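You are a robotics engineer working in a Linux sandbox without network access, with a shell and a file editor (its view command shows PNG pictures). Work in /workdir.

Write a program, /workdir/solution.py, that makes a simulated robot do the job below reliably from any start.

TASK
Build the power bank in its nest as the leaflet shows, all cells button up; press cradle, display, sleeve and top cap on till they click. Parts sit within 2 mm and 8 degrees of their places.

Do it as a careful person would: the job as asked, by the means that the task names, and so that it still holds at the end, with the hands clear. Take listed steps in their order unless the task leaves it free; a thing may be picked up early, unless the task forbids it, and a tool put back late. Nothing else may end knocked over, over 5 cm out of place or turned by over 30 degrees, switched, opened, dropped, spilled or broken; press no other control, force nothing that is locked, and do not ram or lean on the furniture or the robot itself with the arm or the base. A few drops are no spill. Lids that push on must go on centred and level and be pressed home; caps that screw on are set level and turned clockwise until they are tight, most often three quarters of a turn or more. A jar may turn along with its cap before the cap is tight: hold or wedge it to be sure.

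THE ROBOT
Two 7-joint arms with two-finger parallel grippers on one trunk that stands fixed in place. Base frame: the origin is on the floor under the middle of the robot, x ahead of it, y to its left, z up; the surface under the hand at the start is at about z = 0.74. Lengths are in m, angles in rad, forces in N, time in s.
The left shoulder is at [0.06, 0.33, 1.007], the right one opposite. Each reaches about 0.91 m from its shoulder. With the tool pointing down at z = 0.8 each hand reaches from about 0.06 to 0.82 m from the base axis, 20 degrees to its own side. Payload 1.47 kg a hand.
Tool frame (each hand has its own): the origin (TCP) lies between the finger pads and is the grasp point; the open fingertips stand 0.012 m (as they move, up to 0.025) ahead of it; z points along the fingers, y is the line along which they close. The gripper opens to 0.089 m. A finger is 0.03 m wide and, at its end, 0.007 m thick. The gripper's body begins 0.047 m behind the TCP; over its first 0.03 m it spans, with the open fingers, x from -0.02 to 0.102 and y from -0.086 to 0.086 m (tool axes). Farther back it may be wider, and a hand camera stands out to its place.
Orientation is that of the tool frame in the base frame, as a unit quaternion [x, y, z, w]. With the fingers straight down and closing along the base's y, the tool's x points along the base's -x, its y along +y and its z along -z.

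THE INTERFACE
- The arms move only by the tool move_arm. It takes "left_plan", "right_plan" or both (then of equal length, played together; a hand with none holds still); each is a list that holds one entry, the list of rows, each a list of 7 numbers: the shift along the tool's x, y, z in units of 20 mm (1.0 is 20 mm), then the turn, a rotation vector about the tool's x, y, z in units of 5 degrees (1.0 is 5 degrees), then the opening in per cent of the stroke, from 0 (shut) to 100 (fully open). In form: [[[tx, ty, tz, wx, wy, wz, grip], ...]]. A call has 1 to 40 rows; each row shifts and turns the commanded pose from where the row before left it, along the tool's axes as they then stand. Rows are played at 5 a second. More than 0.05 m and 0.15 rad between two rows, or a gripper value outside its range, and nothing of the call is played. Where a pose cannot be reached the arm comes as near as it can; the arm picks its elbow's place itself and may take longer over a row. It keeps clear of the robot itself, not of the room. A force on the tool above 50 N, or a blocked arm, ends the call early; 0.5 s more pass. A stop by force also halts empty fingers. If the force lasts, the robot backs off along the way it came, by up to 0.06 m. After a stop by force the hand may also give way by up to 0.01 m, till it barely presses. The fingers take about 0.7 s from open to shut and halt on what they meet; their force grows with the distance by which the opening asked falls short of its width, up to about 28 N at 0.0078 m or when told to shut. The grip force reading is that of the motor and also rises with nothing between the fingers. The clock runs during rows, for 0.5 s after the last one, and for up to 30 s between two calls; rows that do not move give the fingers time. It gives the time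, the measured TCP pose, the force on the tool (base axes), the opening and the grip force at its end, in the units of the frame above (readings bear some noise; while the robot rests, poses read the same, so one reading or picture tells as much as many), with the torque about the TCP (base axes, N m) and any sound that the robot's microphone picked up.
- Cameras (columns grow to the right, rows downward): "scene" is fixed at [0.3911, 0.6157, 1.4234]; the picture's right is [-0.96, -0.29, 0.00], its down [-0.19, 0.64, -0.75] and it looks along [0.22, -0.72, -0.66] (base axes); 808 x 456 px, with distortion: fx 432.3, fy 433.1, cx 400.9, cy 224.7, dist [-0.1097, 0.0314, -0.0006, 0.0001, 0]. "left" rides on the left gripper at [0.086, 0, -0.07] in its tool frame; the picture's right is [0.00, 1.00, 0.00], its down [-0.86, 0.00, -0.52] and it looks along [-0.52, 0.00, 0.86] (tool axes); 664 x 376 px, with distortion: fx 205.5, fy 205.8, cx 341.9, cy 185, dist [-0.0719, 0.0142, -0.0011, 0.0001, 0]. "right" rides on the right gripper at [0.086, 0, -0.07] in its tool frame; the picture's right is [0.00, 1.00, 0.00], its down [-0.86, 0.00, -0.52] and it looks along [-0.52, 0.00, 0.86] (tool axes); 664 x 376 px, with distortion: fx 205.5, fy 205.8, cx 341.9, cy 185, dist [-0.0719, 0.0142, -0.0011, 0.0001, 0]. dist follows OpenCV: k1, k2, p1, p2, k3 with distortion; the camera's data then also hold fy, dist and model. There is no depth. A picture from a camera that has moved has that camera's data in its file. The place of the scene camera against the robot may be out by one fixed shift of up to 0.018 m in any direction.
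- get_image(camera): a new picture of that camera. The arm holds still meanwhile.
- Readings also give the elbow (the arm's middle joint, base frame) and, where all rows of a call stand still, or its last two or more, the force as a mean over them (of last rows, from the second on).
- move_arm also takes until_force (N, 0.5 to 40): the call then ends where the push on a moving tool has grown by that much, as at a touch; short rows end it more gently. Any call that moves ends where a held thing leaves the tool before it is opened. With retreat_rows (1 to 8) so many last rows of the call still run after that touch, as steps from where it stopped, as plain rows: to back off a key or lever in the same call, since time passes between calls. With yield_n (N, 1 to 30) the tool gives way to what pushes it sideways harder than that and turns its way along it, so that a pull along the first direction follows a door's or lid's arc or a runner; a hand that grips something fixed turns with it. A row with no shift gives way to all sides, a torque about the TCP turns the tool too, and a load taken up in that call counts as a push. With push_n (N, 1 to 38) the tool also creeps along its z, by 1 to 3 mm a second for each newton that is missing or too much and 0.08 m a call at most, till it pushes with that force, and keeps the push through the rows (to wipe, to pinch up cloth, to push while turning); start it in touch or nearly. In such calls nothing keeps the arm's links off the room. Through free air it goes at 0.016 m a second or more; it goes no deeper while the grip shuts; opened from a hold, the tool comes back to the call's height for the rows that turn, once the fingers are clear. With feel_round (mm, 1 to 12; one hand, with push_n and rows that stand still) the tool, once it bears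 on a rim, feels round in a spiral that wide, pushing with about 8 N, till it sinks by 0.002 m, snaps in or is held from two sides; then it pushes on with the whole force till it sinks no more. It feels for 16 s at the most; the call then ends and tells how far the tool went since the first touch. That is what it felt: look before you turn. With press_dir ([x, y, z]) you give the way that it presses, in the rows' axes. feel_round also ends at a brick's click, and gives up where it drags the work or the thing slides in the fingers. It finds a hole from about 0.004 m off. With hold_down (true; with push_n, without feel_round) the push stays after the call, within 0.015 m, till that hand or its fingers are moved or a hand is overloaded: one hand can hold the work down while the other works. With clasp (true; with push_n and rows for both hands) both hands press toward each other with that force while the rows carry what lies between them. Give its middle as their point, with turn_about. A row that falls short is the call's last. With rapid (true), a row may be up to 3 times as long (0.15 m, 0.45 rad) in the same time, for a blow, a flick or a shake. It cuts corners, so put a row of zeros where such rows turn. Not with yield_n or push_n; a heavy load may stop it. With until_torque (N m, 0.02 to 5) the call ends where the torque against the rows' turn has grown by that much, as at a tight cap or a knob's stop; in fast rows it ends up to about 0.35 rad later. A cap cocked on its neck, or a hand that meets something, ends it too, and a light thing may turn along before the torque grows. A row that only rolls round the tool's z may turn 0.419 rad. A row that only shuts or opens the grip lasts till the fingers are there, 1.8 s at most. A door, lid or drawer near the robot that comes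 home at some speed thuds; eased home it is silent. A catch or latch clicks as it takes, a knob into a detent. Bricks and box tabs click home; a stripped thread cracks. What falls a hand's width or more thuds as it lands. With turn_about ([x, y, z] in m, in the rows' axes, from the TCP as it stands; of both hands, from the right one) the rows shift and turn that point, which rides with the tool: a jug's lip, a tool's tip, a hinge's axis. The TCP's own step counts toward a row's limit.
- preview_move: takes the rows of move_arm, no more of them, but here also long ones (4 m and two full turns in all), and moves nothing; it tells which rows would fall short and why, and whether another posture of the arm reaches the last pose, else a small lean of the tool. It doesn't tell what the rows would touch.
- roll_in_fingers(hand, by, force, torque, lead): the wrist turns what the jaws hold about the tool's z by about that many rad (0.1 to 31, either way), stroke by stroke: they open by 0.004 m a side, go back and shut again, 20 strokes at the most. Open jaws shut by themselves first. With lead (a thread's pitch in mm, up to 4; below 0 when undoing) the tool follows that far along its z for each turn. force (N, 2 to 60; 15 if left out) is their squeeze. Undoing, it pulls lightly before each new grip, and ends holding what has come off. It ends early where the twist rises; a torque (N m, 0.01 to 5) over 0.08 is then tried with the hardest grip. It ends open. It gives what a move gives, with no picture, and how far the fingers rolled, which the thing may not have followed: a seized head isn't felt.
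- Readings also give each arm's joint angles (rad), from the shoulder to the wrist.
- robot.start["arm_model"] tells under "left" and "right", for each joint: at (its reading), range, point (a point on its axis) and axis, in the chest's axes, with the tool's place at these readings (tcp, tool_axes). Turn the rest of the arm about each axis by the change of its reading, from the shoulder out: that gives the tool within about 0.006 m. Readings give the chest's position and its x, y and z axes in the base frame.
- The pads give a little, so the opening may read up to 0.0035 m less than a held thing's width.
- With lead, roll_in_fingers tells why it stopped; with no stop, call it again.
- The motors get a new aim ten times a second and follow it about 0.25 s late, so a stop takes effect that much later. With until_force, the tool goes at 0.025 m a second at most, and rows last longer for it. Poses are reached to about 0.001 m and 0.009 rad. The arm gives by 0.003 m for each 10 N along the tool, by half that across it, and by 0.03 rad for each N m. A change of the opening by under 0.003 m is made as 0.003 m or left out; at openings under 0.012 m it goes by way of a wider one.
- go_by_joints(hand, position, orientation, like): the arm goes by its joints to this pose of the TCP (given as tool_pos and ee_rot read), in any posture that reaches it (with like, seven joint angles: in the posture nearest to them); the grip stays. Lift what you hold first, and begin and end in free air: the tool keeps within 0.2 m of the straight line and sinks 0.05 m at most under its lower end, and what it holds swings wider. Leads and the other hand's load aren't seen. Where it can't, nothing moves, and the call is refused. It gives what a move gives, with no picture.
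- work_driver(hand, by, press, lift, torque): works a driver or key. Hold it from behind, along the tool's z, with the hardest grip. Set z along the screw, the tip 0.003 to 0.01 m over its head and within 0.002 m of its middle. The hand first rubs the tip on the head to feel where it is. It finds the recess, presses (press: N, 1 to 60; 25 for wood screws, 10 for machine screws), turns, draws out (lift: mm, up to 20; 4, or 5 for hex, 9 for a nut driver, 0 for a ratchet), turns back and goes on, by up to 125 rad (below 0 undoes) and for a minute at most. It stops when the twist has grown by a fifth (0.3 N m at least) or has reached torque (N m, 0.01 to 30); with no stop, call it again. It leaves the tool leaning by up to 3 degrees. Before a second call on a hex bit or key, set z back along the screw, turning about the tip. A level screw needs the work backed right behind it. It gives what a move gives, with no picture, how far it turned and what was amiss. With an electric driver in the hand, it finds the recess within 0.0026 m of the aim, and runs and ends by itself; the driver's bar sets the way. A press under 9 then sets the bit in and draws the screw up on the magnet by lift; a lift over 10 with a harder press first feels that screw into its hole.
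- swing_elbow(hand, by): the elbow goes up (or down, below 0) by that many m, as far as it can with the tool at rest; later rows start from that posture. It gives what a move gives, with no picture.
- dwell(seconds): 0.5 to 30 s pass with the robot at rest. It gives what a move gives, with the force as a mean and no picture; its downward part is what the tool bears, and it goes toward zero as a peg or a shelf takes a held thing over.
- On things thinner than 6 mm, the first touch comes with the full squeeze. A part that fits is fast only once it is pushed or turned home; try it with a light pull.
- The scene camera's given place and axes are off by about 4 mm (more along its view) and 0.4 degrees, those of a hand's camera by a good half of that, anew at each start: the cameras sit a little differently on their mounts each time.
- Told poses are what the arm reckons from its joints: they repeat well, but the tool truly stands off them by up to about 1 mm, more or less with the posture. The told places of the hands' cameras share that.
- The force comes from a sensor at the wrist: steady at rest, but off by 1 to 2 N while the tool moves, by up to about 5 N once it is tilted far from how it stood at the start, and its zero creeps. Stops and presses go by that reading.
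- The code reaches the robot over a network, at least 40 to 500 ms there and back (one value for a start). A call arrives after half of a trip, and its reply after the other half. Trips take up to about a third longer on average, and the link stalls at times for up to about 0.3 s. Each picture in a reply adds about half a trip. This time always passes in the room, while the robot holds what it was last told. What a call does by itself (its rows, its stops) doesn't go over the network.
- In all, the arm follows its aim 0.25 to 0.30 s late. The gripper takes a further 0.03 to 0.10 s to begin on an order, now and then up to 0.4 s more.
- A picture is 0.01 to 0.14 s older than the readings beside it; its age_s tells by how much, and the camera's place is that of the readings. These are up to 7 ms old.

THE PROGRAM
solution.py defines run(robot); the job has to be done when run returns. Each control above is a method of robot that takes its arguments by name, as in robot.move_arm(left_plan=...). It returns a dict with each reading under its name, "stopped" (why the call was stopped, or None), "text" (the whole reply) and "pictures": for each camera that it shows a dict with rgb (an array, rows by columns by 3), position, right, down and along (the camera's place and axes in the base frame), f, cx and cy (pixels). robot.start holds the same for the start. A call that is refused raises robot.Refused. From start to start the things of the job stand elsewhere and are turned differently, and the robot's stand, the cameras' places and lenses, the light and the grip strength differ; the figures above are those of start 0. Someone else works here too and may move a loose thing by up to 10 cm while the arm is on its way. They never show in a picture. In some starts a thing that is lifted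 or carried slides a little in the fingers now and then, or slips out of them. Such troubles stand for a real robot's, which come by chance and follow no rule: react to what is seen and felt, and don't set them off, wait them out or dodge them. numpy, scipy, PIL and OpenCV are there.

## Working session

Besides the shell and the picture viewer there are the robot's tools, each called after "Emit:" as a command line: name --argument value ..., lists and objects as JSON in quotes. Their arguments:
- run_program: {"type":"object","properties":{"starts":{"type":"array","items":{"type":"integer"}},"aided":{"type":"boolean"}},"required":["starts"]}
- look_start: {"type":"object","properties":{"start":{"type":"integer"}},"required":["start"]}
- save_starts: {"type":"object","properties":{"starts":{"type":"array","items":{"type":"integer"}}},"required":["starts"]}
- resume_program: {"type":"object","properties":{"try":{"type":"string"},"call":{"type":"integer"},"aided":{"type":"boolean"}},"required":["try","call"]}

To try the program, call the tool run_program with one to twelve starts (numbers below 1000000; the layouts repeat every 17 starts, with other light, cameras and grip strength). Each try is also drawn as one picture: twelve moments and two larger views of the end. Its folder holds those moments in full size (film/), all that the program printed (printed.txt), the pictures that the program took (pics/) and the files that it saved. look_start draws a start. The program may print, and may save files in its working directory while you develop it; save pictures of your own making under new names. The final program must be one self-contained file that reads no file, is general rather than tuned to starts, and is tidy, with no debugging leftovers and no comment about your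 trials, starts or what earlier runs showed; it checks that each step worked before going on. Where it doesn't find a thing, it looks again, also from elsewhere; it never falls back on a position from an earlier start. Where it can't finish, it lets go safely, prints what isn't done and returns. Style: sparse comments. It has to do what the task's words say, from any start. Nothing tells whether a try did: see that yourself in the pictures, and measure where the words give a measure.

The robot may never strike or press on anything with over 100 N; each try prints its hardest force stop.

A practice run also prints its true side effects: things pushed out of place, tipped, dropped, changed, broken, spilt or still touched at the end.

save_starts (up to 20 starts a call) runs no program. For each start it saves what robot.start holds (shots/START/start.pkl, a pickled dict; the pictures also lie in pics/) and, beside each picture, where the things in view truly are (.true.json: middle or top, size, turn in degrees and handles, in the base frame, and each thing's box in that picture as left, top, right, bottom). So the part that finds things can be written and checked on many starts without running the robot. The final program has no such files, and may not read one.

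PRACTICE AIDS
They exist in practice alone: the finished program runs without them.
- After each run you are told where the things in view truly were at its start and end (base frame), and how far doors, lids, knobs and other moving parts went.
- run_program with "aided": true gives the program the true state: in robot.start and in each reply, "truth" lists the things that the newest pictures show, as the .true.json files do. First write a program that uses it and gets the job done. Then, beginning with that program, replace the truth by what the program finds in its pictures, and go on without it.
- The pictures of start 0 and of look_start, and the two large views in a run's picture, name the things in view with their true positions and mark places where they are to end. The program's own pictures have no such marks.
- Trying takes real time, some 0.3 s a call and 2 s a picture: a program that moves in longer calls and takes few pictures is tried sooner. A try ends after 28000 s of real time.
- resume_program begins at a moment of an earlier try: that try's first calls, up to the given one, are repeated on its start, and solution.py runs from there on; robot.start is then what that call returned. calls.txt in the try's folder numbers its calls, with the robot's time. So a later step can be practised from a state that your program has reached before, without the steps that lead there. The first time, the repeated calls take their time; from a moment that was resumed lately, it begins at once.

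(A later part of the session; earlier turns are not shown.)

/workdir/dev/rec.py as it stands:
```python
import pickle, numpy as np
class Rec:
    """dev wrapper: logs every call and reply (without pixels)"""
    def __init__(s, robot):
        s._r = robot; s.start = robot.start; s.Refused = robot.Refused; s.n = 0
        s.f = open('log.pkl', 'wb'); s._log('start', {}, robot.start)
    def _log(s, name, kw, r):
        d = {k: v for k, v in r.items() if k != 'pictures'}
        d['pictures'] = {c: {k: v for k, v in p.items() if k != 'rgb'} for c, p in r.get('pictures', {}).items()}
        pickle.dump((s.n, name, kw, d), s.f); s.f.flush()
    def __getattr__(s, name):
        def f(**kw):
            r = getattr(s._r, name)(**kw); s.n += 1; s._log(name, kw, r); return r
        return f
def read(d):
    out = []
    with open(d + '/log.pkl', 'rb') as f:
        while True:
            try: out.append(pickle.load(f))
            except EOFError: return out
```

```bash
cd /workdir; cat src/f_find.py src/g_plan.py
```

```text
# ---------------------------------------------------------------- finding things

GRID = 2 * MM
AREA = np.dstack(np.meshgrid(np.arange(0.26, 0.88, GRID), np.arange(-0.54, 0.54, GRID)))


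def ramp(value, zero, one):
    return np.clip((value - zero) / (one - zero), 0, 1)


def tones(colours):
    """How much each pixel looks like the named materials; the colours are balanced on the green mat."""
    total = colours.clip(0).sum(-1) + 0.03
    r, g, b = np.moveaxis((colours.clip(0) + 0.01) / total[..., None], -1, 0)
    glow, grey = np.log(total), ramp(np.maximum(np.maximum(r, g), b), 0.48, 0.41)
    return dict(mat=ramp(g, 0.45, 0.5), teal=ramp((b - r) / g, 0.34, 0.42) * ramp(g - b, 0.05, 0.12),
                red=ramp(r - g, 0.2, 0.4) * ramp(b, 0.27, 0.22), warm=ramp(r - b, 0.08, 0.2) * ramp(g - b, 0.02, 0.07),
                pink=ramp(r - g, 0.08, 0.16) * ramp(b - g, -0.02, 0.02), blue=ramp(b, 0.42, 0.5), grey=grey,
                pale=grey * ramp(glow, 0.6, 1.2), dark=grey * ramp(glow, 0.6, 0.1), dim=grey * ramp(glow, 2.2, 0.6),
                black=ramp(g, 0.5, 0.44) * ramp(glow, -0.8, -1.4), glow=glow, green=4 * g)


class Thing:
    def __init__(self, kind, T):
        self.kind, self.T = kind, T

    @property
    def middle(self):
        return apply(self.T, self.kind.shape.middle)


def quads_of(things):
    return np.concatenate([np.zeros((0, 4, 3))] + [apply(thing.T, thing.kind.shape.quads) for thing in things])


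class View:
    """What a picture shows apart from the hand and the things that are known already."""

    def __init__(self, picture, known):
        light = blur(picture.light, 0.7)
        green = (light[..., 1] > 2 * light[..., 0]) & (light[..., 1] > 1.3 * light[..., 2])
        if green.mean() > 0.04:
            self.colours = light * np.float32([0.137, 0.55, 0.31]) / np.median(light[green], 0)
        else:
            self.colours = light * 0.8 / np.median(light[:len(light) // 2], (0, 1))
        self.picture = picture
        quads = apply(inv(picture.frame), np.concatenate([picture.hand, quads_of(known)]))
        self.near = cv2.dilate(rasterize(quads, 200, 450, 250, 900, 500)[1].astype(np.float32), np.ones((5, 5)))

    def at(self, points):
        """Tones at these points, and how well they are seen."""
        rays = apply(inv(self.picture.frame), points)
        colours, inside = self.picture.sample(rays, self.colours)
        depth = np.maximum(rays[..., 2], 1e-3)
        spots = (rays[..., :2] / depth[..., None] * 200 + (450, 250)).astype(np.float32)
        inside &= cv2.remap(self.near, spots, None, cv2.INTER_NEAREST) * (depth + 3 * MM) < 1
        return tones(colours), (inside * (0.25 / np.linalg.norm(rays, axis=-1)) ** 6).astype(np.float32)


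def slice_through(views, area, z):
    """Tones and edge directions on a surface of height z, averaged over the views."""
    sums, total = {}, 0.003
    for view in views:
        seen, weight = view.at(np.dstack([area, np.broadcast_to(z, area.shape[:2])]))
        weight = cv2.erode(weight, np.ones((3, 3)))
        slopes = [cv2.Sobel(seen[name], -1, 1, 0) + 1j * cv2.Sobel(seen[name], -1, 0, 1) for name in ('glow', 'green')]
        edge = sum(s * s for s in slopes) / (sum(np.abs(s) ** 2 for s in slopes) + 0.1)
        for name, value in dict(seen, cos=edge.real, sin=edge.imag).items():
            sums[name] = sums.get(name, 0) + value * weight
        total = total + weight
    return {name: (value / total).astype(np.float32) for name, value in sums.items()}


def peaks(score, count, spacing):
    score = score.copy()
    for _ in range(count):
        row, column = np.unravel_index(score.argmax(), score.shape)
        if score[row, column] < 0.15:
            return
        yield row, column
        cv2.circle(score, (int(column), int(row)), int(spacing / GRID), 0, -1)


def outline_scores(layers, kind, size):
    """For each spot, how well an oblong of that size and the kind's tone suits, and at which turn."""
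    n = int(norm(size[:2]) / 2 / GRID) + 5
    spots = (np.arange(-n, n + 1) + 1j * np.arange(-n, n + 1)[:, None]) * GRID
    best, turn = np.zeros(layers['glow'].shape, np.float32), np.zeros(layers['glow'].shape)
    padded = [fft.next_fast_len(side + 2 * n, True) for side in best.shape]
    spectra = {name: fft.rfft2(layers[name], padded) for name in (kind.tone, 'cos', 'sin')}

    def mean(name, kernel, weights):
        product = spectra[name] * fft.rfft2((kernel / weights.sum()).astype(np.float32), padded)
        return fft.irfft2(product, padded)[n:n + best.shape[0], n:n + best.shape[1]]

    for yaw in np.arange(0, 180, 5 if n > 15 else 15):
        local = spots * np.exp(-1j * np.radians(yaw))
        x, y = np.abs(local.real) - size[0] / 2, np.abs(local.imag) - size[1] / 2
        out = np.maximum(x, y)
        rim, inner, outer = np.exp(-(out / GRID) ** 2), out < -GRID / 2, (out > GRID) & (out < 4 * GRID)
        facing = rim * np.where(x > y, 1, -1) * np.exp(2j * np.radians(yaw))
        inside = mean(kind.tone, inner, inner)
        edges = mean('cos', facing.real, rim) + mean('sin', facing.imag, rim)
        score = np.minimum(inside / kind.share, 1) ** 2 * (edges + 0.5 * (inside - mean(kind.tone, outer, outer)))
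        turn[score > best] = yaw
        best = np.maximum(best, score)
    return best, turn


class Bench:
    """The table with its mat, the leaflet and everything that has been found on it."""

    def __init__(self, pictures):
        self.table, self.things, self.stands = 0.74, [], []
        views = [View(picture, []) for picture in pictures]
        green = slice_through(views, AREA, self.table + MAT)['mat'] > 0.5
        outlines, _ = cv2.findContours(cv2.morphologyEx(green.astype(np.uint8), cv2.MORPH_CLOSE, np.ones((5, 5))),
                                       cv2.RETR_EXTERNAL, cv2.CHAIN_APPROX_NONE)
        rim = AREA[0, 0] + max(outlines, key=cv2.contourArea)[:, 0] * GRID
        middle = (rim.min(0) + rim.max(0)) / 2
        self.mat = np.array([[self.commonest(rim[side * (rim[:, i] - middle[i]) > 0, i]) for i in (0, 1)] for side in (-1, 1)])
        self.leaflet = self.find_leaflet(slice_through(views, AREA, self.table))

    @staticmethod
    def commonest(values):
        return values[np.argmax((np.abs(values - values[:, None]) < GRID / 2).sum(1))]

    def find_leaflet(self, layers):
        """The leaflet's foot is the long step from dull to bright behind the mat."""
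        glow, green = layers['glow'], layers['mat']
        step = (np.roll(glow, -1, 1) - np.roll(glow, 1, 1)).clip(-0.4, 0.4) * (1 - np.roll(green, 2, 1))
        step[np.abs(AREA[..., 0] - self.mat[1, 0] - 0.03) > 0.05] = 0
        best = (-1, None)
        for yaw in np.arange(-10, 10.1, 0.5):
            line = np.zeros((211, 41), np.float32)
            line[np.arange(211), np.round(20 - (np.arange(211) - 105) * np.tan(np.radians(yaw))).astype(int)] = 1
            score = cv2.filter2D(step, -1, line, borderType=cv2.BORDER_CONSTANT)
            if score.max() > best[0]:
                best = score.max(), shift(*AREA.reshape(-1, 2)[score.argmax()], self.table) @ spin('z', yaw)
        return best[1]

    def ground(self, xy, soft=1e-6, margin=0.0):
        inside = np.minimum(xy - self.mat[0], self.mat[1] - xy).min(-1) + margin
        return self.table + MAT * ramp(inside, -soft, soft)

    def ceiling(self, carried):
        """The height above which the way is free."""
        tops = [apply(thing.T, thing.kind.shape.corners)[:, 2].max() for thing in self.things if thing is not carried]
        return max(tops + [self.table + MAT + CELL.size[2]]) + 0.02

    def guesses(self, kind, rests, views, area, count):
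        size = np.abs(rests[0][:3, :3]) @ kind.size
        ground = self.ground(area, max(size[:2]) / 2)
        layers = slice_through(views, area, ground + (kind.level if rests is UPRIGHT else size[2]))
        score, turn = outline_scores(layers, kind, size)
        turns = (0, 90) if kind is SLEEVE and rests is not UPRIGHT else (0, 180) if kind.period == 360 else (0,)
        for spot in peaks(score, count, min(size[:2]) / 2 + 0.008):
            yield score[spot], [shift(*area[spot], ground[spot] + size[2] / 2) @ spin('z', turn[spot] + yaw) @ rest
                                @ pose(-kind.shape.middle) for yaw in turns for rest in rests]

    def cell_guesses(self, views, area, count):
        """Teal spots near the ground, each with the rod through it that is teal in all views."""
        ground = self.ground(area, 0.005)
        score = blur(slice_through(views, area, ground + 0.012)['teal'] ** 2
                     + 0.5 * slice_through(views, area, ground + 0.04)['teal'] ** 2, 2.5)
        turns = np.array([spin('z', yaw) @ spin('y', tilt) for tilt in range(0, 91, 15)
                          for yaw in (range(0, 360, 15) if tilt else [0])])
        probes = np.array([(x, y, z) for z in (-26, -13, 0, 13, 26) for x, y in circle(0, 0, 4.5, 4)]) * MM
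        offsets = np.array(list(itertools.product(range(-30, 31, 3), range(-30, 31, 3), [0]))) * MM
        for spot in peaks(score, count, 0.014):
            axes = turns[:, :3, 2]
            middles = np.r_[area[spot], ground[spot]] + offsets[:, None] + np.outer(
                0.0325 * axes[:, 2] + 0.009 * np.hypot(axes[:, 0], axes[:, 1]), UP)
            near = np.linalg.norm(np.cross(middles - np.r_[area[spot], ground[spot] + 0.012], axes), axis=2) < 0.007
            middles, chosen = middles[near], turns[np.nonzero(near)[1]]
            seen = [view.at(middles[:, None] + probes @ chosen[:, :3, :3].transpose(0, 2, 1)) for view in views]
            teal = sum(tone['teal'] * weight ** 0.3 for tone, weight in seen) / (sum(w ** 0.3 for _, w in seen) + 0.1)
            teal, stance = teal.mean(1), np.digitize(chosen[:, 2, 2], (0.01, 0.99))
            best = [i for i in (np.argmax(teal * (stance == k)) for k in range(3)) if teal[i] > teal.max() - 0.15]
            yield teal.max(), [pose(middles[i]) @ chosen[i] @ flip @ pose(-CELL.shape.middle)
                               for i in best for flip in UPRIGHT + FLIPPED]

    def examine(self, kind, T, views):
        """Fits the kind from T in the best views, keeping it level where the ground is."""
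        corners = apply(T, kind.shape.middle + 0.7 * (kind.shape.corners - kind.shape.middle))
        worth = [view.at(corners[None])[1].mean() for view in views]
        pictures = [views[i].picture for i in np.argsort(worth)[::-1][:3] if worth[i] > 0.05 * max(worth)]
        level = np.ptp(self.ground(apply(T, kind.shape.corners)[:, :2], 2 * MM)) == 0 and np.abs(T[2, :3]).max() > 0.999
        rise, lean = (5 if kind.level == 7 * MM else 1, 0.5) if level else (4, 8)
        leeway = np.r_[np.abs(T[:3, :3].T) @ (5, 5, rise), np.abs(T[:3, :3].T) @ (lean, lean, 8)]
        leeway[5] *= kind.period > 0
        return fit(kind.shape, T, pictures, leeway, (0.5, 1.0) if kind.size.max() > 0.05 else (1.0,), quads_of(self.things))

    def search(self, kind, pictures, area=AREA):
        """Adds the things of this kind that are missing and show in the pictures."""
        for rests in kind.rests:
            while len(self.all(kind)) < kind.count:
                views, best = [View(picture, self.things) for picture in pictures], (0, None)
                for hint, poses in self.cell_guesses(views, area, 4) if kind is CELL else self.guesses(kind, rests, views, area, 5):
                    if 0.9 * hint < best[0]:
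                        break
                    match = max((self.examine(kind, T, views) for T in poses), key=lambda m: m.score)
                    self.note(kind, hint, match)
                    if match.score > kind.good and hint * match.score > best[0]:
                        best = hint * match.score, match.T
                        if kind.count > 1:
                            break
                if best[1] is None:
                    break
                self.things.append(Thing(kind, best[1]))

    def note(self, *a):
        pass

    def all(self, kind):
        return [thing for thing in self.things if thing.kind is kind]


# ---------------------------------------------------------------- choosing grasps

PITCHES = (0, 10, 20, 30, 45, 60, 90, 120, 135, 150, 180)
ALL_ROUND = [spin('z', yaw) for yaw in range(0, 180, 15)]

# Where the jaws may close along y (mm): frame, half length, lowest and highest z, width, depth of a good bite.
PINCHES = {
    PLATE: [(np.eye(4), 39, -1.5, 1.8, 38.4, 3.3)],
    CRADLE: [(np.eye(4), 41, 0, 28, 42.3, 12)],
    CELL: [(frame, 0, 0, 64.2, 18.4, 12) for frame in ALL_ROUND],
    SPACER: [(np.eye(4), 41, 0, 10, 42.3, 7.5)],
    BAR: [(np.eye(4), 7, 1, 7.5, 2.1, 4.8)],
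    BOARD: [(np.eye(4), 38, -2.5, 1.7, 36.8, 4.2)],
    DISPLAY: [(np.eye(4), 12, 0, 10, 14, 6), (spin('z', 90), 7, 0, 10, 24, 6)],
    BUTTON: [(frame, 0, 0, 10, 8.7, 6) for frame in ALL_ROUND],
    SLEEVE: [(np.eye(4), 43, 0, 82, 46.8, 20)] + [(shift(x * MM) @ spin('z', 90), 22, 0, 82, 1.2, 9) for x in (-43.2, 43.2)],
    CAP: [(np.eye(4), 43, 4, 13, 46.7, 7)],
}


@functools.cache
def holds(kind):
    """Ways to hold a kind: tool poses in its frame, jaw widths, and costs that favour a deep, central bite."""
    found = []
    for frame, half, low, high, width, depth in PINCHES[kind]:
        x, z = (a.ravel() for a in np.meshgrid(np.arange(-half, half + 0.1), np.arange(high, low - 0.2, -0.1)))
        wanted = ((np.abs(x) < 14.5) & (z > high - depth)).sum()
        for pitch in {wrap(sign * p) for p in PITCHES for sign in (-1, 1)}:
            turn = downward((0, 0, 0), 0, pitch)
            across, along = x * turn[0, 0] + z * turn[2, 0], x * turn[0, 2] + z * turn[2, 2]
            for middle in high * turn[2, 0] + np.arange(-100, 101, 4):
                under = np.flatnonzero(np.abs(across - middle) < (14.5 if half else 12.5))
                under = under[np.argsort(along[under])]
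                for bite in (1, 0.7, 0.45):
                    touched = under[:int(bite * wanted)]
                    if len(touched) == int(bite * wanted):
                        cost = (8 * (1 - bite) ** 2 + (x[touched].mean() / 12) ** 2 + 30 * bool(frame[0, 3])
                                + ((across[touched].mean() - middle) / 12) ** 2 + 0.2 * (width > 2 * half > 0))
                        tool = frame @ turn @ shift(middle * MM, 0, along[touched[-1]] * MM - tip_ahead(width * MM))
                        found += [(tool @ flip, width * MM, cost) for flip in (np.eye(4), np.diag([-1, -1, 1, 1]))]
    return [np.array(column) for column in zip(*found)]


def gripper_boxes(opening):
    """Lowest and highest corners of boxes round the gripper, in the tool's frame."""
    y, tip = opening / 2 / MM, tip_ahead(opening) / MM
    jaw = [(16, y, y + 7, -38, 0), (8, y + 7, y + 14.2, -48, -7.8), (16, y + 2, y + 19, -55, -38),
           (16, y + 2, y + 31, -75, -43), (16, 13, y + 42, -80, -52)]
    boxes = [((-x, min(s * y0, s * y1), tip + z0), (x, max(s * y0, s * y1), tip + z1))
             for x, y0, y1, z0, z1 in jaw for s in (-1, 1)]
    boxes += [((-22, -50, -77), (22, 50, -47)), ((-62, -50, -290), (68, 50, -75)), ((68, -22, -110), (118, 22, -58))]
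    return np.array(boxes) * MM


def gripper_corners(tool, opening):
    return apply(tool, gripper_boxes(opening)[:, list(itertools.product((0, 1), repeat=3)), range(3)].reshape(-1, 3))


def clearance(tool, opening, points):
    boxes = gripper_boxes(opening)
    points = apply(inv(tool), points)
    points = points[((points > boxes.min((0, 1)) - 0.02) & (points < boxes.max((0, 1)) + 0.02)).all(1)][:, None]
    outside = np.maximum(boxes[:, 0] - points, points - boxes[:, 1]).clip(0)
    return np.sqrt(np.einsum('ijk,ijk->ij', outside, outside).min(initial=0.02 ** 2))


@functools.cache
def dots(kind):
    """Points spread over a kind's faces."""
    points = []
    for a, b, c, d in kind.shape.quads:
        u, v = (np.linspace(0, 1, int(norm(side) / (1.5 * MM)) + 2) for side in (b - a, d - a))
        u, v = u[:, None, None], v[:, None]
        points.append(((1 - v) * (a + u * (b - a)) + v * (d + u * (c - d))).reshape(-1, 3))
    points = np.concatenate(points)
    points = points[np.argsort(-np.abs(points - kind.shape.middle).sum(1))]
    return points[np.unique(np.round(points / (3.5 * MM)), axis=0, return_index=True)[1]]


def raised(T, height):
    return shift(z=height) @ T


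def backed_off(tool, opening, kind, T):
    """The tool drawn back along its fingers until they are over the thing at T."""
    tips = gripper_corners(tool, opening)[:16, 2].min()
    return tool @ shift(z=(apply(T, kind.shape.corners)[:, 2].max() + 0.007 - tips) / tool[2, 2])


Grasp = collections.namedtuple('Grasp', 'cost arm hold width opening goal')


class Planner:
    def __init__(self, bench, arms, thing):
        self.bench, self.arms, self.thing, self.ceiling = bench, arms, thing, bench.ceiling(thing)
        board = np.array(list(itertools.product([0], np.arange(-0.225, 0.226, 0.005), np.arange(0, 0.3, 0.005))))
        self.points = np.concatenate([apply(other.T, dots(other.kind)) for other in bench.things if other is not thing]
                                     + [apply(bench.leaflet @ spin('y', 28), board)])

    def crowding(self, T, hold, opening, least):
        """Cost of the gripper's way to the thing at T; infinite if it comes nearer to anything than `least`."""
        kind, tool = self.thing.kind, T @ hold
        corners = gripper_corners(tool, opening)
        floor = (corners[:, 2] - self.bench.ground(corners[:, :2], margin=0.012)).min()
        if floor < 0.8 * MM or clearance(hold, opening, dots(kind)) < 1.2 * MM:
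            return np.inf
        points = self.points[np.abs(self.points - tool[:3, 3] + 0.08 * tool[:3, 2]).max(1) < 0.22]
        away, room = backed_off(tool, opening, kind, T), np.inf
        for stage in (tool, (tool + away) / 2, away, raised(away, 0.025)):
            room = min(room, clearance(stage, opening, points))
            if room < least:
                return np.inf
        return 4 * ramp(room, 6 * least, 0) ** 2 + ramp(floor, 3 * MM, 0) ** 2

    def strain(self, arm, T, hold):
        """Cost of the arm's posture at a hold, and high enough over it to carry the thing."""
        tool = T @ hold
        rise = self.ceiling - apply(T, self.thing.kind.shape.corners)[:, 2].min()
        across = -arm.side * (tool[1, 3] - 0.1 * tool[1, 2])
        joints = arm.chain.solve(raised(tool, max(rise, 0) + 0.01)) if across < 0.17 else None
        if joints is None or arm.chain.solve(tool) is None:
            return np.inf
        return 0.5 * (joints[6] / 2) ** 4 + 0.1 * joints[6] ** 2 + 0.3 * joints[4] ** 2 + ramp(across, -0.15, 0.15)

    def best(self, goals, drop=0.0):
        """The cheapest grasp that brings the thing to one of the goals, which all have the same side up."""
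        T, best = self.thing.T, Grasp(np.inf, *[None] * 5)
        poses, widths, costs = holds(self.thing.kind)
        for place, scale in ((T, 22), (goals[0], 18)):
            lean = np.degrees(np.arccos(np.clip(-poses[:, :3, 2] @ place[2, :3], -1, 1)))
            costs = np.where((lean < 52) & (np.abs(poses[:, :3, 1] @ place[2, :3]) < 0.5), costs + (lean / scale) ** 2, np.inf)
        for i in np.argsort(costs)[:1500]:
            if costs[i] + 0.7 >= best.cost:
                break
            hold, width = poses[i], widths[i]
            arms = [(self.strain(arm, T, hold) + costs[i], arm) for arm in self.arms]
            if min(cost for cost, _ in arms) >= best.cost:
                continue
            squeeze, opening = min((self.crowding(T, hold, width + gap, 1.5 * MM) + extra, width + gap)
                                   for gap, extra in ((0.011, 0), (0.005, 0.7)))
            for (cost, arm), goal in itertools.product(arms, goals):
                cost += squeeze
                cost += self.strain(arm, goal, hold) if cost < best.cost else 0
                cost += self.crowding(raised(goal, drop), hold, width + 0.004, 0.4 * MM) if cost < best.cost else 0
                if cost < best.cost:
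                    best = Grasp(cost, arm, hold, width, opening, goal)
        return best if best.arm else None

    def free_places(self, rest):
        """Poses on bare parts of the mat that are easy to reach, with the given side up."""
        kind, (low, high) = self.thing.kind, self.bench.mat
        size = np.abs(rest[:3, :3]) @ kind.size
        radius = norm(size[:2]) / 2
        spots = np.array(list(itertools.product(*(np.arange(a + radius + 0.005, b - radius, 0.01) for a, b in zip(low, high)))))
        room = cKDTree(np.concatenate([self.points] + self.bench.stands)[:, :2]).query(spots)[0] - radius
        worth = np.minimum(room, 0.04) - 0.1 * np.linalg.norm(spots - (0.52, self.thing.middle[1] / 2), axis=1)
        worth[(room < 0.01) | (spots[:, 0] > 0.69)] = -np.inf
        places = []
        while len(places) < 36 and worth.max() > -np.inf:
            spot = spots[worth.argmax()]
            worth[np.linalg.norm(spots - spot, axis=1) < 0.06] = -np.inf
            places += [shift(*spot, self.bench.table + MAT + size[2] / 2) @ spin('z', yaw) @ rest @ pose(-kind.shape.middle)
                       for yaw in range(0, 360, 30)]
        return places
```

```bash
cd /workdir; cat src/h_build.py; cat dev/mk.sh dev/hdr.py dev/calls.py
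```

```text
# ---------------------------------------------------------------- the job

# Where each part goes (mm, in the frame of what it sits on), how far above that it first meets a rim,
# and from how high it may be let slide home.
Step = collections.namedtuple('Step', 'kind support place lead drop click')
STEPS = [Step(PLATE, NEST, (0, 0, 9.8), 4.5, 2.5, False),
         Step(CRADLE, NEST, (0, 0, 11.6), 3, 0, True),
         *[Step(CELL, CRADLE, (x, y, 1.4), 27, 15, False) for x, y in sites()],
         Step(SPACER, CRADLE, (0, 0, 58.4), 8, 0, False),
         *[Step(BAR, SPACER, (0, y, 8), 2.5, 0, False) for y in (PITCH / 2, -PITCH / 2)],
         Step(BOARD, SPACER, (0, 0, 16.5), 3.5, 0, False),
         Step(DISPLAY, BOARD, (6, 0, 1.7), 2, 0, True),
         Step(BUTTON, BOARD, (28.7, 0, 1.7), 2, 0, False),
         Step(SLEEVE, NEST, (0, 0, 9.8), 82, 0, True),
         Step(CAP, NEST, (0, 0, 87.9), 4, 0, True)]
UNITS = np.repeat([MM, np.pi / 180], 3)


def offsets(T):
    """A small displacement in mm and degrees."""
    return np.r_[T[:3, 3], rotvec(T)] / UNITS


class Builder:
    def __init__(self, robot):
        self.arms = [Arm(robot, 'left'), Arm(robot, 'right')]
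        self.bench, self.stack, self.parked = None, [], set()

    # ---- moving about

    def lowest(self, arm, tool):
        points = gripper_corners(tool, arm.opening)
        if arm.load:
            points = np.r_[points, apply(tool @ arm.held, arm.load.kind.shape.corners)]
        return points[:, 2].min()

    def clear_of_all(self, arm, tool):
        ceiling = self.bench.ceiling(arm.load) if self.bench else 0.85
        return raised(tool, max(0, ceiling - self.lowest(arm, tool)))

    def travel(self, arm, tool):
        """Goes over everything to this pose, or to as far above it as is safe."""
        other = self.arms[arm is self.arms[0]]
        if other not in self.parked:
            self.park(other)
        self.parked.discard(arm)
        self.fly(arm, tool)

    def park(self, arm):
        self.fly(arm, downward((0.33, 0.33 * arm.side, 1.0), 100 * arm.side))
        self.parked.add(arm)

    def fly(self, arm, tool):
        start, end = self.clear_of_all(arm, arm.aim), self.clear_of_all(arm, tool)
        joints, first = arm.chain.solve(end), arm.chain.solve(start)
        if joints is None:
            raise Trouble('a pose is out of reach')
        sag = 0
        if first is not None:
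            way = [arm.chain.forward(first + share * (joints - first))[0] for share in np.linspace(0, 1, 9)]
            sag = max(0, max(self.clear_of_all(arm, T)[2, 3] - T[2, 3] for T in way) - 0.005)
        if start[2, 3] + sag > arm.aim[2, 3] + 0.003:
            arm.go(raised(start, sag))
        if norm(rotvec(inv(start) @ end)) > 0.3 or norm(end[:3, 3] - start[:3, 3]) > 0.12 or abs(arm.joints[2]) > 0.15:
            if not arm.by_joints(raised(end, sag), joints):
                raise Trouble(f'the {arm.hand} arm was held up')
        if norm(offsets(inv(arm.aim) @ end)) > 0.5:
            arm.go(end)

    # ---- looking

    def survey(self):
        pictures = []
        for arm in self.arms:
            for x, y, pitch in ((0.42, 0.3, -10), (0.66, 0.3, -15), (0.66, 0.1, -15), (0.42, 0.1, -10)):
                self.travel(arm, downward((x, y * arm.side, 0.92), 180, pitch))
                arm.grip(STROKE)
                pictures.append(arm.look())
        return pictures

    def calibrate(self, arm, pictures, nest_views=()):
        """Finds how the camera sits on its mount, from the open fingers and from opposite views of the nest."""
        fingers, seen = [], []
        for picture in pictures:
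            whole, picture.hand = picture.hand, apply(picture.tool, Shape(linkage_faces(picture.opening / MM)).quads)
            match = fit(Shape(finger_faces(picture.opening / MM)), picture.tool, [picture], (4, 4, 4, 0.3, 0.3, 0.3))
            fingers.append(offsets(CAMERA @ inv(picture.frame) @ match.T))
            picture.hand = whole
        for picture in nest_views:
            seen.append(CAMERA @ inv(picture.frame) @ self.observe(self.stack[0], [picture], (3, 3, 3, 1, 1, 1)).T)
        fingers = twist(np.median(fingers, 0) * UNITS)

        def misfit(x):
            error = twist(x * UNITS)
            nests = [picture.tool @ error @ T for picture, T in zip(nest_views, seen)]
            return np.concatenate([x / (3, 3, 3, 0.2, 0.2, 0.2), offsets(error @ fingers) / (0.12, 0.04, 0.15, 0.12, 0.3, 0.1)]
                                  + [offsets(inv(a) @ b) / (0.15, 0.15, 1, 0.4, 0.4, 1) for a, b in zip(nests, nests[1:])])

        result = least_squares(misfit, np.zeros(6))
        log('calibrate', arm.hand, result.x, result.fun[6:], [offsets(inv(self.stack[0].T) @ p.tool @ arm.mount @ inv(CAMERA) @ T) for p, T in zip(nest_views, seen)])
        arm.mount = twist(result.x * UNITS) @ CAMERA
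        for picture in (*pictures, *nest_views):
            picture.frame = picture.tool @ arm.mount

    def take_stock(self):
        pictures = self.survey()
        own = dict(zip(self.arms, (pictures[:4], pictures[4:])))
        for arm in self.arms:
            self.calibrate(arm, own[arm])
        self.bench = Bench(pictures)
        for kind in KINDS:
            self.bench.search(kind, pictures)
        self.stack = self.bench.all(NEST)
        self.bench.stands = [apply(thing.T, dots(kind)) for kind in (PLATE, BAR, BOARD) for thing in self.bench.all(kind)]
        for arm in self.arms[::-1]:
            views = []
            for yaw in (90, 270):
                self.travel(arm, downward(self.stack[0].T[:3, 3] + 0.1 * UP, yaw) @ shift(-0.05))
                arm.grip(STROKE)
                views.append(arm.look())
            self.calibrate(arm, own[arm], views)

    def observe(self, thing, pictures, leeway, zooms=(0.5, 1.0)):
        near = [other for other in self.bench.things if other is not thing and norm(other.middle - thing.middle) < 0.16]
        return fit(thing.kind.shape, thing.T, pictures, leeway, zooms, quads_of(near))

    def sight_stack(self, arm, tool):
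        """Looks down on the nest from beside this tool pose and corrects where it all stands."""
        top = max(apply(thing.T, thing.kind.shape.corners)[:, 2].max() for thing in self.stack)
        self.travel(arm, self.viewpoint(arm, tool, np.r_[self.stack[0].T[:2, 3], top], 0.15))
        picture = arm.look()
        if arm.load:
            self.check_load(arm, picture)
        nest = self.stack[0].T
        whole = Shape([(corners, f'{i}{shade}') for thing in self.stack for i in [KINDS.index(thing.kind)] for corners, (_, shade)
                       in zip(apply(inv(nest) @ thing.T, thing.kind.shape.quads) / MM, thing.kind.shape.faces)])
        others = [thing for thing in self.bench.things if thing not in self.stack and norm(thing.middle - nest[:3, 3]) < 0.25]
        match = fit(whole, nest, [picture], (2, 2, 1, 0.03, 0.03, 0.5), (0.4, 1.0), quads_of(others), 5)
        log('stack', arm.hand, round(match.score, 2), offsets(inv(nest) @ match.T), match.T[:3, 3] / MM)
        for thing in self.stack:
            thing.T = match.T @ inv(nest) @ thing.T
        return picture

    def viewpoint(self, arm, tool, point, distance):
        """A pose turned like the tool from which the camera looks steeply down on the point."""
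        for slant, height in ((0.35, 1), (0.7, 1), (1.0, 1), (1.0, 0.8), (0.0, 1), (0.0, 0.8)):
            ray = unit(slant * (tool @ CAMERA)[:3, 2] + (1 - slant) * tool[:3, 2])
            view = tool.copy()
            view[:3, 3] += point - height * distance * ray - (tool @ CAMERA)[:3, 3]
            view[:3, 3] += ray / ray[2] * (self.clear_of_all(arm, view)[2, 3] - view[2, 3])
            if arm.chain.solve(view) is not None:
                return view
        return tool

    def check_load(self, arm, picture):
        thing = arm.load
        thing.T = picture.tool @ arm.held
        axes = np.abs(arm.held[:3, :3].T)
        match = self.observe(thing, [picture], np.r_[axes @ (3, 1, 3), axes @ (0.5, 3, 0.5)])
        log('in hand', thing.kind.name, round(match.score, 2), offsets(inv(picture.tool) @ match.T @ inv(arm.held)), round(arm.opening / MM, 1))

    # ---- handling

    def pick(self, thing, grasp):
        arm, kind = grasp.arm, thing.kind
        top = np.r_[thing.middle[:2], apply(thing.T, kind.shape.corners)[:, 2].max()]
        self.travel(arm, self.viewpoint(arm, thing.T @ grasp.hold, top, 0.12))
        arm.grip(grasp.opening)
        for leeway in ((4, 4, 1, 0.3, 0.3, 4), (2, 2, 0.3, 0.1, 0.1, 2)):
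            match = self.observe(thing, [arm.look()], np.multiply(leeway, (1, 1, 1, 1, 1, kind.period > 0)))
            log('sight', kind.name, round(match.score, 2), offsets(inv(thing.T @ grasp.hold) @ match.T @ grasp.hold), match.T[:3, 3] / MM, tilt_of(match.T).round(1))
            thing.T = levelled(match.T)
            arm.go(backed_off(thing.T @ grasp.hold, grasp.opening, kind, thing.T))
        arm.move(thing.T @ grasp.hold, stride=0.005, until_force=5)
        if arm.stopped:
            raise Trouble(f'the fingers met something beside the {kind.name}')
        arm.grip(0)
        arm.grip(0)
        log('gripped', round(arm.opening / MM, 1), offsets(inv(thing.T @ grasp.hold) @ arm.T), arm.force)
        if abs(arm.opening - grasp.width) > 1.5 * MM:
            raise Trouble(f'the {kind.name} was missed')
        miss = offsets(inv(thing.T @ grasp.hold) @ arm.T) * (1, 0, 1, 0, 1, 0)
        arm.load, arm.held = thing, inv(grasp.hold @ twist(miss * UNITS))

    def release(self, arm, gap):
        thing, arm.load = arm.load, None
        thing.T = arm.T @ arm.held
        arm.grip(arm.opening + gap)
        arm.grip(arm.jaws)
        arm.go(backed_off(arm.aim, arm.opening, thing.kind, thing.T))

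    def set_down(self, arm, goal):
        tool = goal @ inv(arm.held)
        self.travel(arm, tool)
        arm.move(raised(tool, 0.004), until_force=6)
        arm.move(raised(tool, -0.003), stride=0.7 * MM, until_force=1.5)
        log('set down', arm.stopped, offsets(inv(tool) @ arm.T), arm.force)
        self.release(arm, 0.011)

    def seat(self, step):
        support, = (thing for thing in self.stack if thing.kind is step.support)
        return support.T @ pose(np.multiply(step.place, MM))

    def insert(self, arm, step, turn):
        self.sight_stack(arm, self.seat(step) @ turn @ inv(arm.held))
        home = levelled(self.seat(step)) @ turn @ inv(arm.held)
        points = Planner(self.bench, self.arms, arm.load).points
        stop = next((h for h in range(int(step.drop)) if clearance(raised(home, h * MM), arm.opening + 0.004, points) > 1.5 * MM), step.drop)
        self.travel(arm, home)
        above = raised(home, (step.lead + 2) * MM)
        for attempt in range(4):
            arm.settle(above)
            log('above', (arm.T[:3, 3] - home[:3, 3]) / MM)
            if attempt == 0:
                self.check_load(arm, arm.look())
            entry = max(step.lead - 4, stop - 1.5)
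            line = raised(arm.aim, home[2, 3] - arm.aim[2, 3])
            arm.move(raised(line, entry * MM), stride=0.8 * MM, until_force=2.5)
            log('entry', bool(arm.stopped), (arm.T[:3, 3] - home[:3, 3]) / MM, arm.force, arm.clicks)
            if not arm.stopped and entry > stop - 1.5:
                arm.move(raised(line, max(stop, 3) * MM), stride=3 * MM, until_force=4)
                if not arm.stopped and stop < 3:
                    arm.move(raised(line, -2 * MM), stride=0.8 * MM, until_force=2.5)
                log('down', stop, bool(arm.stopped), (arm.T[:3, 3] - home[:3, 3]) / MM, arm.force, arm.clicks)
            if (arm.T[2, 3] - home[2, 3]) / MM < max(step.lead - 1.5, 1.2):
                break
        self.check_load(arm, arm.look())
        thing = arm.load
        self.release(arm, 0.004)
        thing.T = self.seat(step) @ turn
        self.stack.append(thing)
        return thing

    def press(self, arm, thing, force):
        top = apply(thing.T, (0, 0, thing.kind.size[2]))
        opening = 0.039 if thing.kind is SLEEVE else 0.0
        tool = downward(top + tip_ahead(opening) * UP, yaw_of(self.stack[0].T) + 90 + 90 * arm.side)
        self.travel(arm, tool)
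        arm.go(raised(tool, 0.012), opening)
        arm.grip(opening)
        arm.move(raised(tool, -0.003), stride=MM, until_force=2)
        log('touch', (arm.T[:3, 3] - tool[:3, 3]) / MM, arm.force, arm.clicks)
        clicks = arm.clicks
        while arm.force[2] < force and arm.clicks == clicks and arm.aim[2, 3] > tool[2, 3] - 0.016:
            arm.move(raised(arm.aim, -1.5 * MM), rest=1)
            log('  press', (arm.T[:3, 3] - tool[:3, 3]) / MM, arm.force, arm.clicks, arm.stopped)
        arm.go(raised(tool, 0.015))

    def inspect(self, arm, thing, step):
        picture = self.sight_stack(arm, downward((0, 0, 0), 90 * arm.side))
        match = self.observe(thing, [picture], (2, 2, 2, 1, 1, 2 * (thing.kind.period > 0)), (1.0,))
        log('inspect', thing.kind.name, round(match.score, 2), offsets(inv(thing.T) @ match.T))
        thing.T = thing.T @ twist(offsets(inv(thing.T) @ match.T) * (1, 1, 0, 0, 0, 1) * UNITS)

    def build(self, step):
        turns = [spin('z', yaw) for yaw in range(0, 360, step.kind.period or 45)]
        thing = min((thing for thing in self.bench.all(step.kind) if thing not in self.stack),
                    key=lambda thing: norm(thing.middle - self.stack[0].middle) + (tilt_of(thing.T) > 20))
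        planner = Planner(self.bench, self.arms, thing)
        grasp = planner.best([self.seat(step) @ turn for turn in turns], step.drop * MM)
        if not grasp:
            grasp = planner.best(planner.free_places(np.eye(4)))
            self.pick(thing, grasp)
            self.set_down(grasp.arm, grasp.goal)
            grasp = planner.best([self.seat(step) @ turn for turn in turns], step.drop * MM)
        turn = inv(self.seat(step)) @ grasp.goal
        log('grasp', grasp.arm.hand, round(grasp.cost, 1), grasp.hold[:3, 3] / MM, round(180 - tilt_of(grasp.hold)))
        self.pick(thing, grasp)
        self.insert(grasp.arm, step, turn)
        self.inspect(grasp.arm, thing, step)
        if step.click:
            self.press(grasp.arm, thing, 38)
            self.inspect(grasp.arm, thing, step)
#!/bin/bash
# mk.sh [state file] [last step]
cd /workdir; cat src/*.py dev/hdr.py > solution.py
S=${1:-}; [ -n "$S" ] && S=/workdir/$S && python3 -c "import pickle;print('call',pickle.load(open('$S','rb'))['call'])"
cat >> solution.py <<F
def run(robot):
    b, first = begin(robot, '$S')
    try:
        for i in range(first, ${2:-18}):
            save(b, i); b.build(STEPS[i])
        save(b, i + 1)
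    except Exception:
        log(traceback.format_exc()); print(traceback.format_exc()[-300:])
F

import sys, os, pickle, time, traceback; sys.path.insert(0, '/workdir/dev')
from rec import Rec
np.set_printoptions(precision=2, suppress=True, linewidth=250)
cv2.setNumThreads(1)
DEV = {}
def log(*a):
    with open('dev.txt', 'a') as f: print('%4d %5.0f' % (DEV['r'].n, time.process_time()), *a, file=f)
def save(b, i):
    ts = b.bench.things
    pickle.dump(dict(call=DEV['r'].n, i=i, bench={k: v for k, v in vars(b.bench).items() if k != 'things'}, things=[dict(vars(t), kind=t.kind.name) for t in ts], stack=[ts.index(t) for t in b.stack],
        arms=[dict(mount=a.mount, aim=a.aim, jaws=a.jaws, chain=vars(a.chain)) for a in b.arms], parked=[a in b.parked for a in b.arms]), open('state%d.pkl' % i, 'wb'))
    log('======== STEP', i, STEPS[i].kind.name if i < len(STEPS) else 'end')
def restore(b, f):
    s = pickle.load(open(f, 'rb')); K = {k.name: k for k in KINDS}
    b.bench = Bench.__new__(Bench); vars(b.bench).update(s['bench']); b.bench.things = []
    for d in s['things']:
        t = Thing(K[d['kind']], d['T']); vars(t).update(dict(d, kind=t.kind)); b.bench.things.append(t)
    b.stack = [b.bench.things[i] for i in s['stack']]
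    for a, d, p in zip(b.arms, s['arms'], s['parked']):
        a.mount, a.aim, a.jaws = d['mount'], d['aim'], d['jaws']; vars(a.chain).update(d['chain'])
        if p: b.parked.add(a)
    DEV['r'].n = s['call']
    return s['i']
_observe = Builder.observe
def observe(self, thing, pictures, *a, **k):
    m = _observe(self, thing, pictures, *a, **k)
    with open('obs.pkl', 'ab') as f: pickle.dump(dict(call=DEV['r'].n, kind=thing.kind.name, T0=thing.T, T=m.T, score=m.score, who=sys._getframe(1).f_code.co_name, mounts={a.hand: a.mount for a in self.arms}, others=[(t.kind.name, t.T) for t in self.bench.things if t is not thing]), f)
    return m
Builder.observe = observe
def begin(robot, state=None):
    if 'arm_model' not in robot.start: robot.start['arm_model'] = pickle.load(open('/workdir/shots/0/start.pkl', 'rb'))['arm_model']
    DEV['r'] = robot = Rec(robot); b = Builder(robot)
    if state: return b, restore(b, state)
    b.take_stock(); return b, 0
import sys,glob,re; sys.path.insert(0,'/workdir/dev')
from rec import read
import numpy as np
np.set_printoptions(precision=3,suppress=True,linewidth=250)
d=glob.glob('/workdir/runs/'+sys.argv[1])[0]; L=read(d); a,b=int(sys.argv[2]),int(sys.argv[3])
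for c,n,kw,r in L[1:]:
    if a<=c<=b:
        h=kw.get('hand') or kw.get('camera') or ('left' if 'left_plan' in kw else 'right')
        if n=='get_image': print(c,'pic',h); continue
        rows=np.array(kw[h+'_plan'][0]) if n=='move_arm' else None
        snd=[l for l in r['text'].split('\n') if not re.match(r'(t:|left_|right_|chest|(left|right) joints allow)',l)]
        print(c,r['t'],h[0],n[:4],'' if rows is None else '%dx %s g%.1f'%(len(rows),(rows[:,:3].sum(0)*20).round(2),rows[-1,6]*.888),{k:v for k,v in kw.items() if k in('until_force','push_n','feel_round','yield_n')} or '',(np.array(r[h+'_tool_pos'])*1e3).round(1),r[h+'_contact_force'],'w%.1f'%(r[h+'_opening']*1e3),np.degrees(r[h+'_joint angles']).round(1) if len(sys.argv)>4 else '',' | '.join(snd)[:int(__import__('os').environ.get('W',110))])
```

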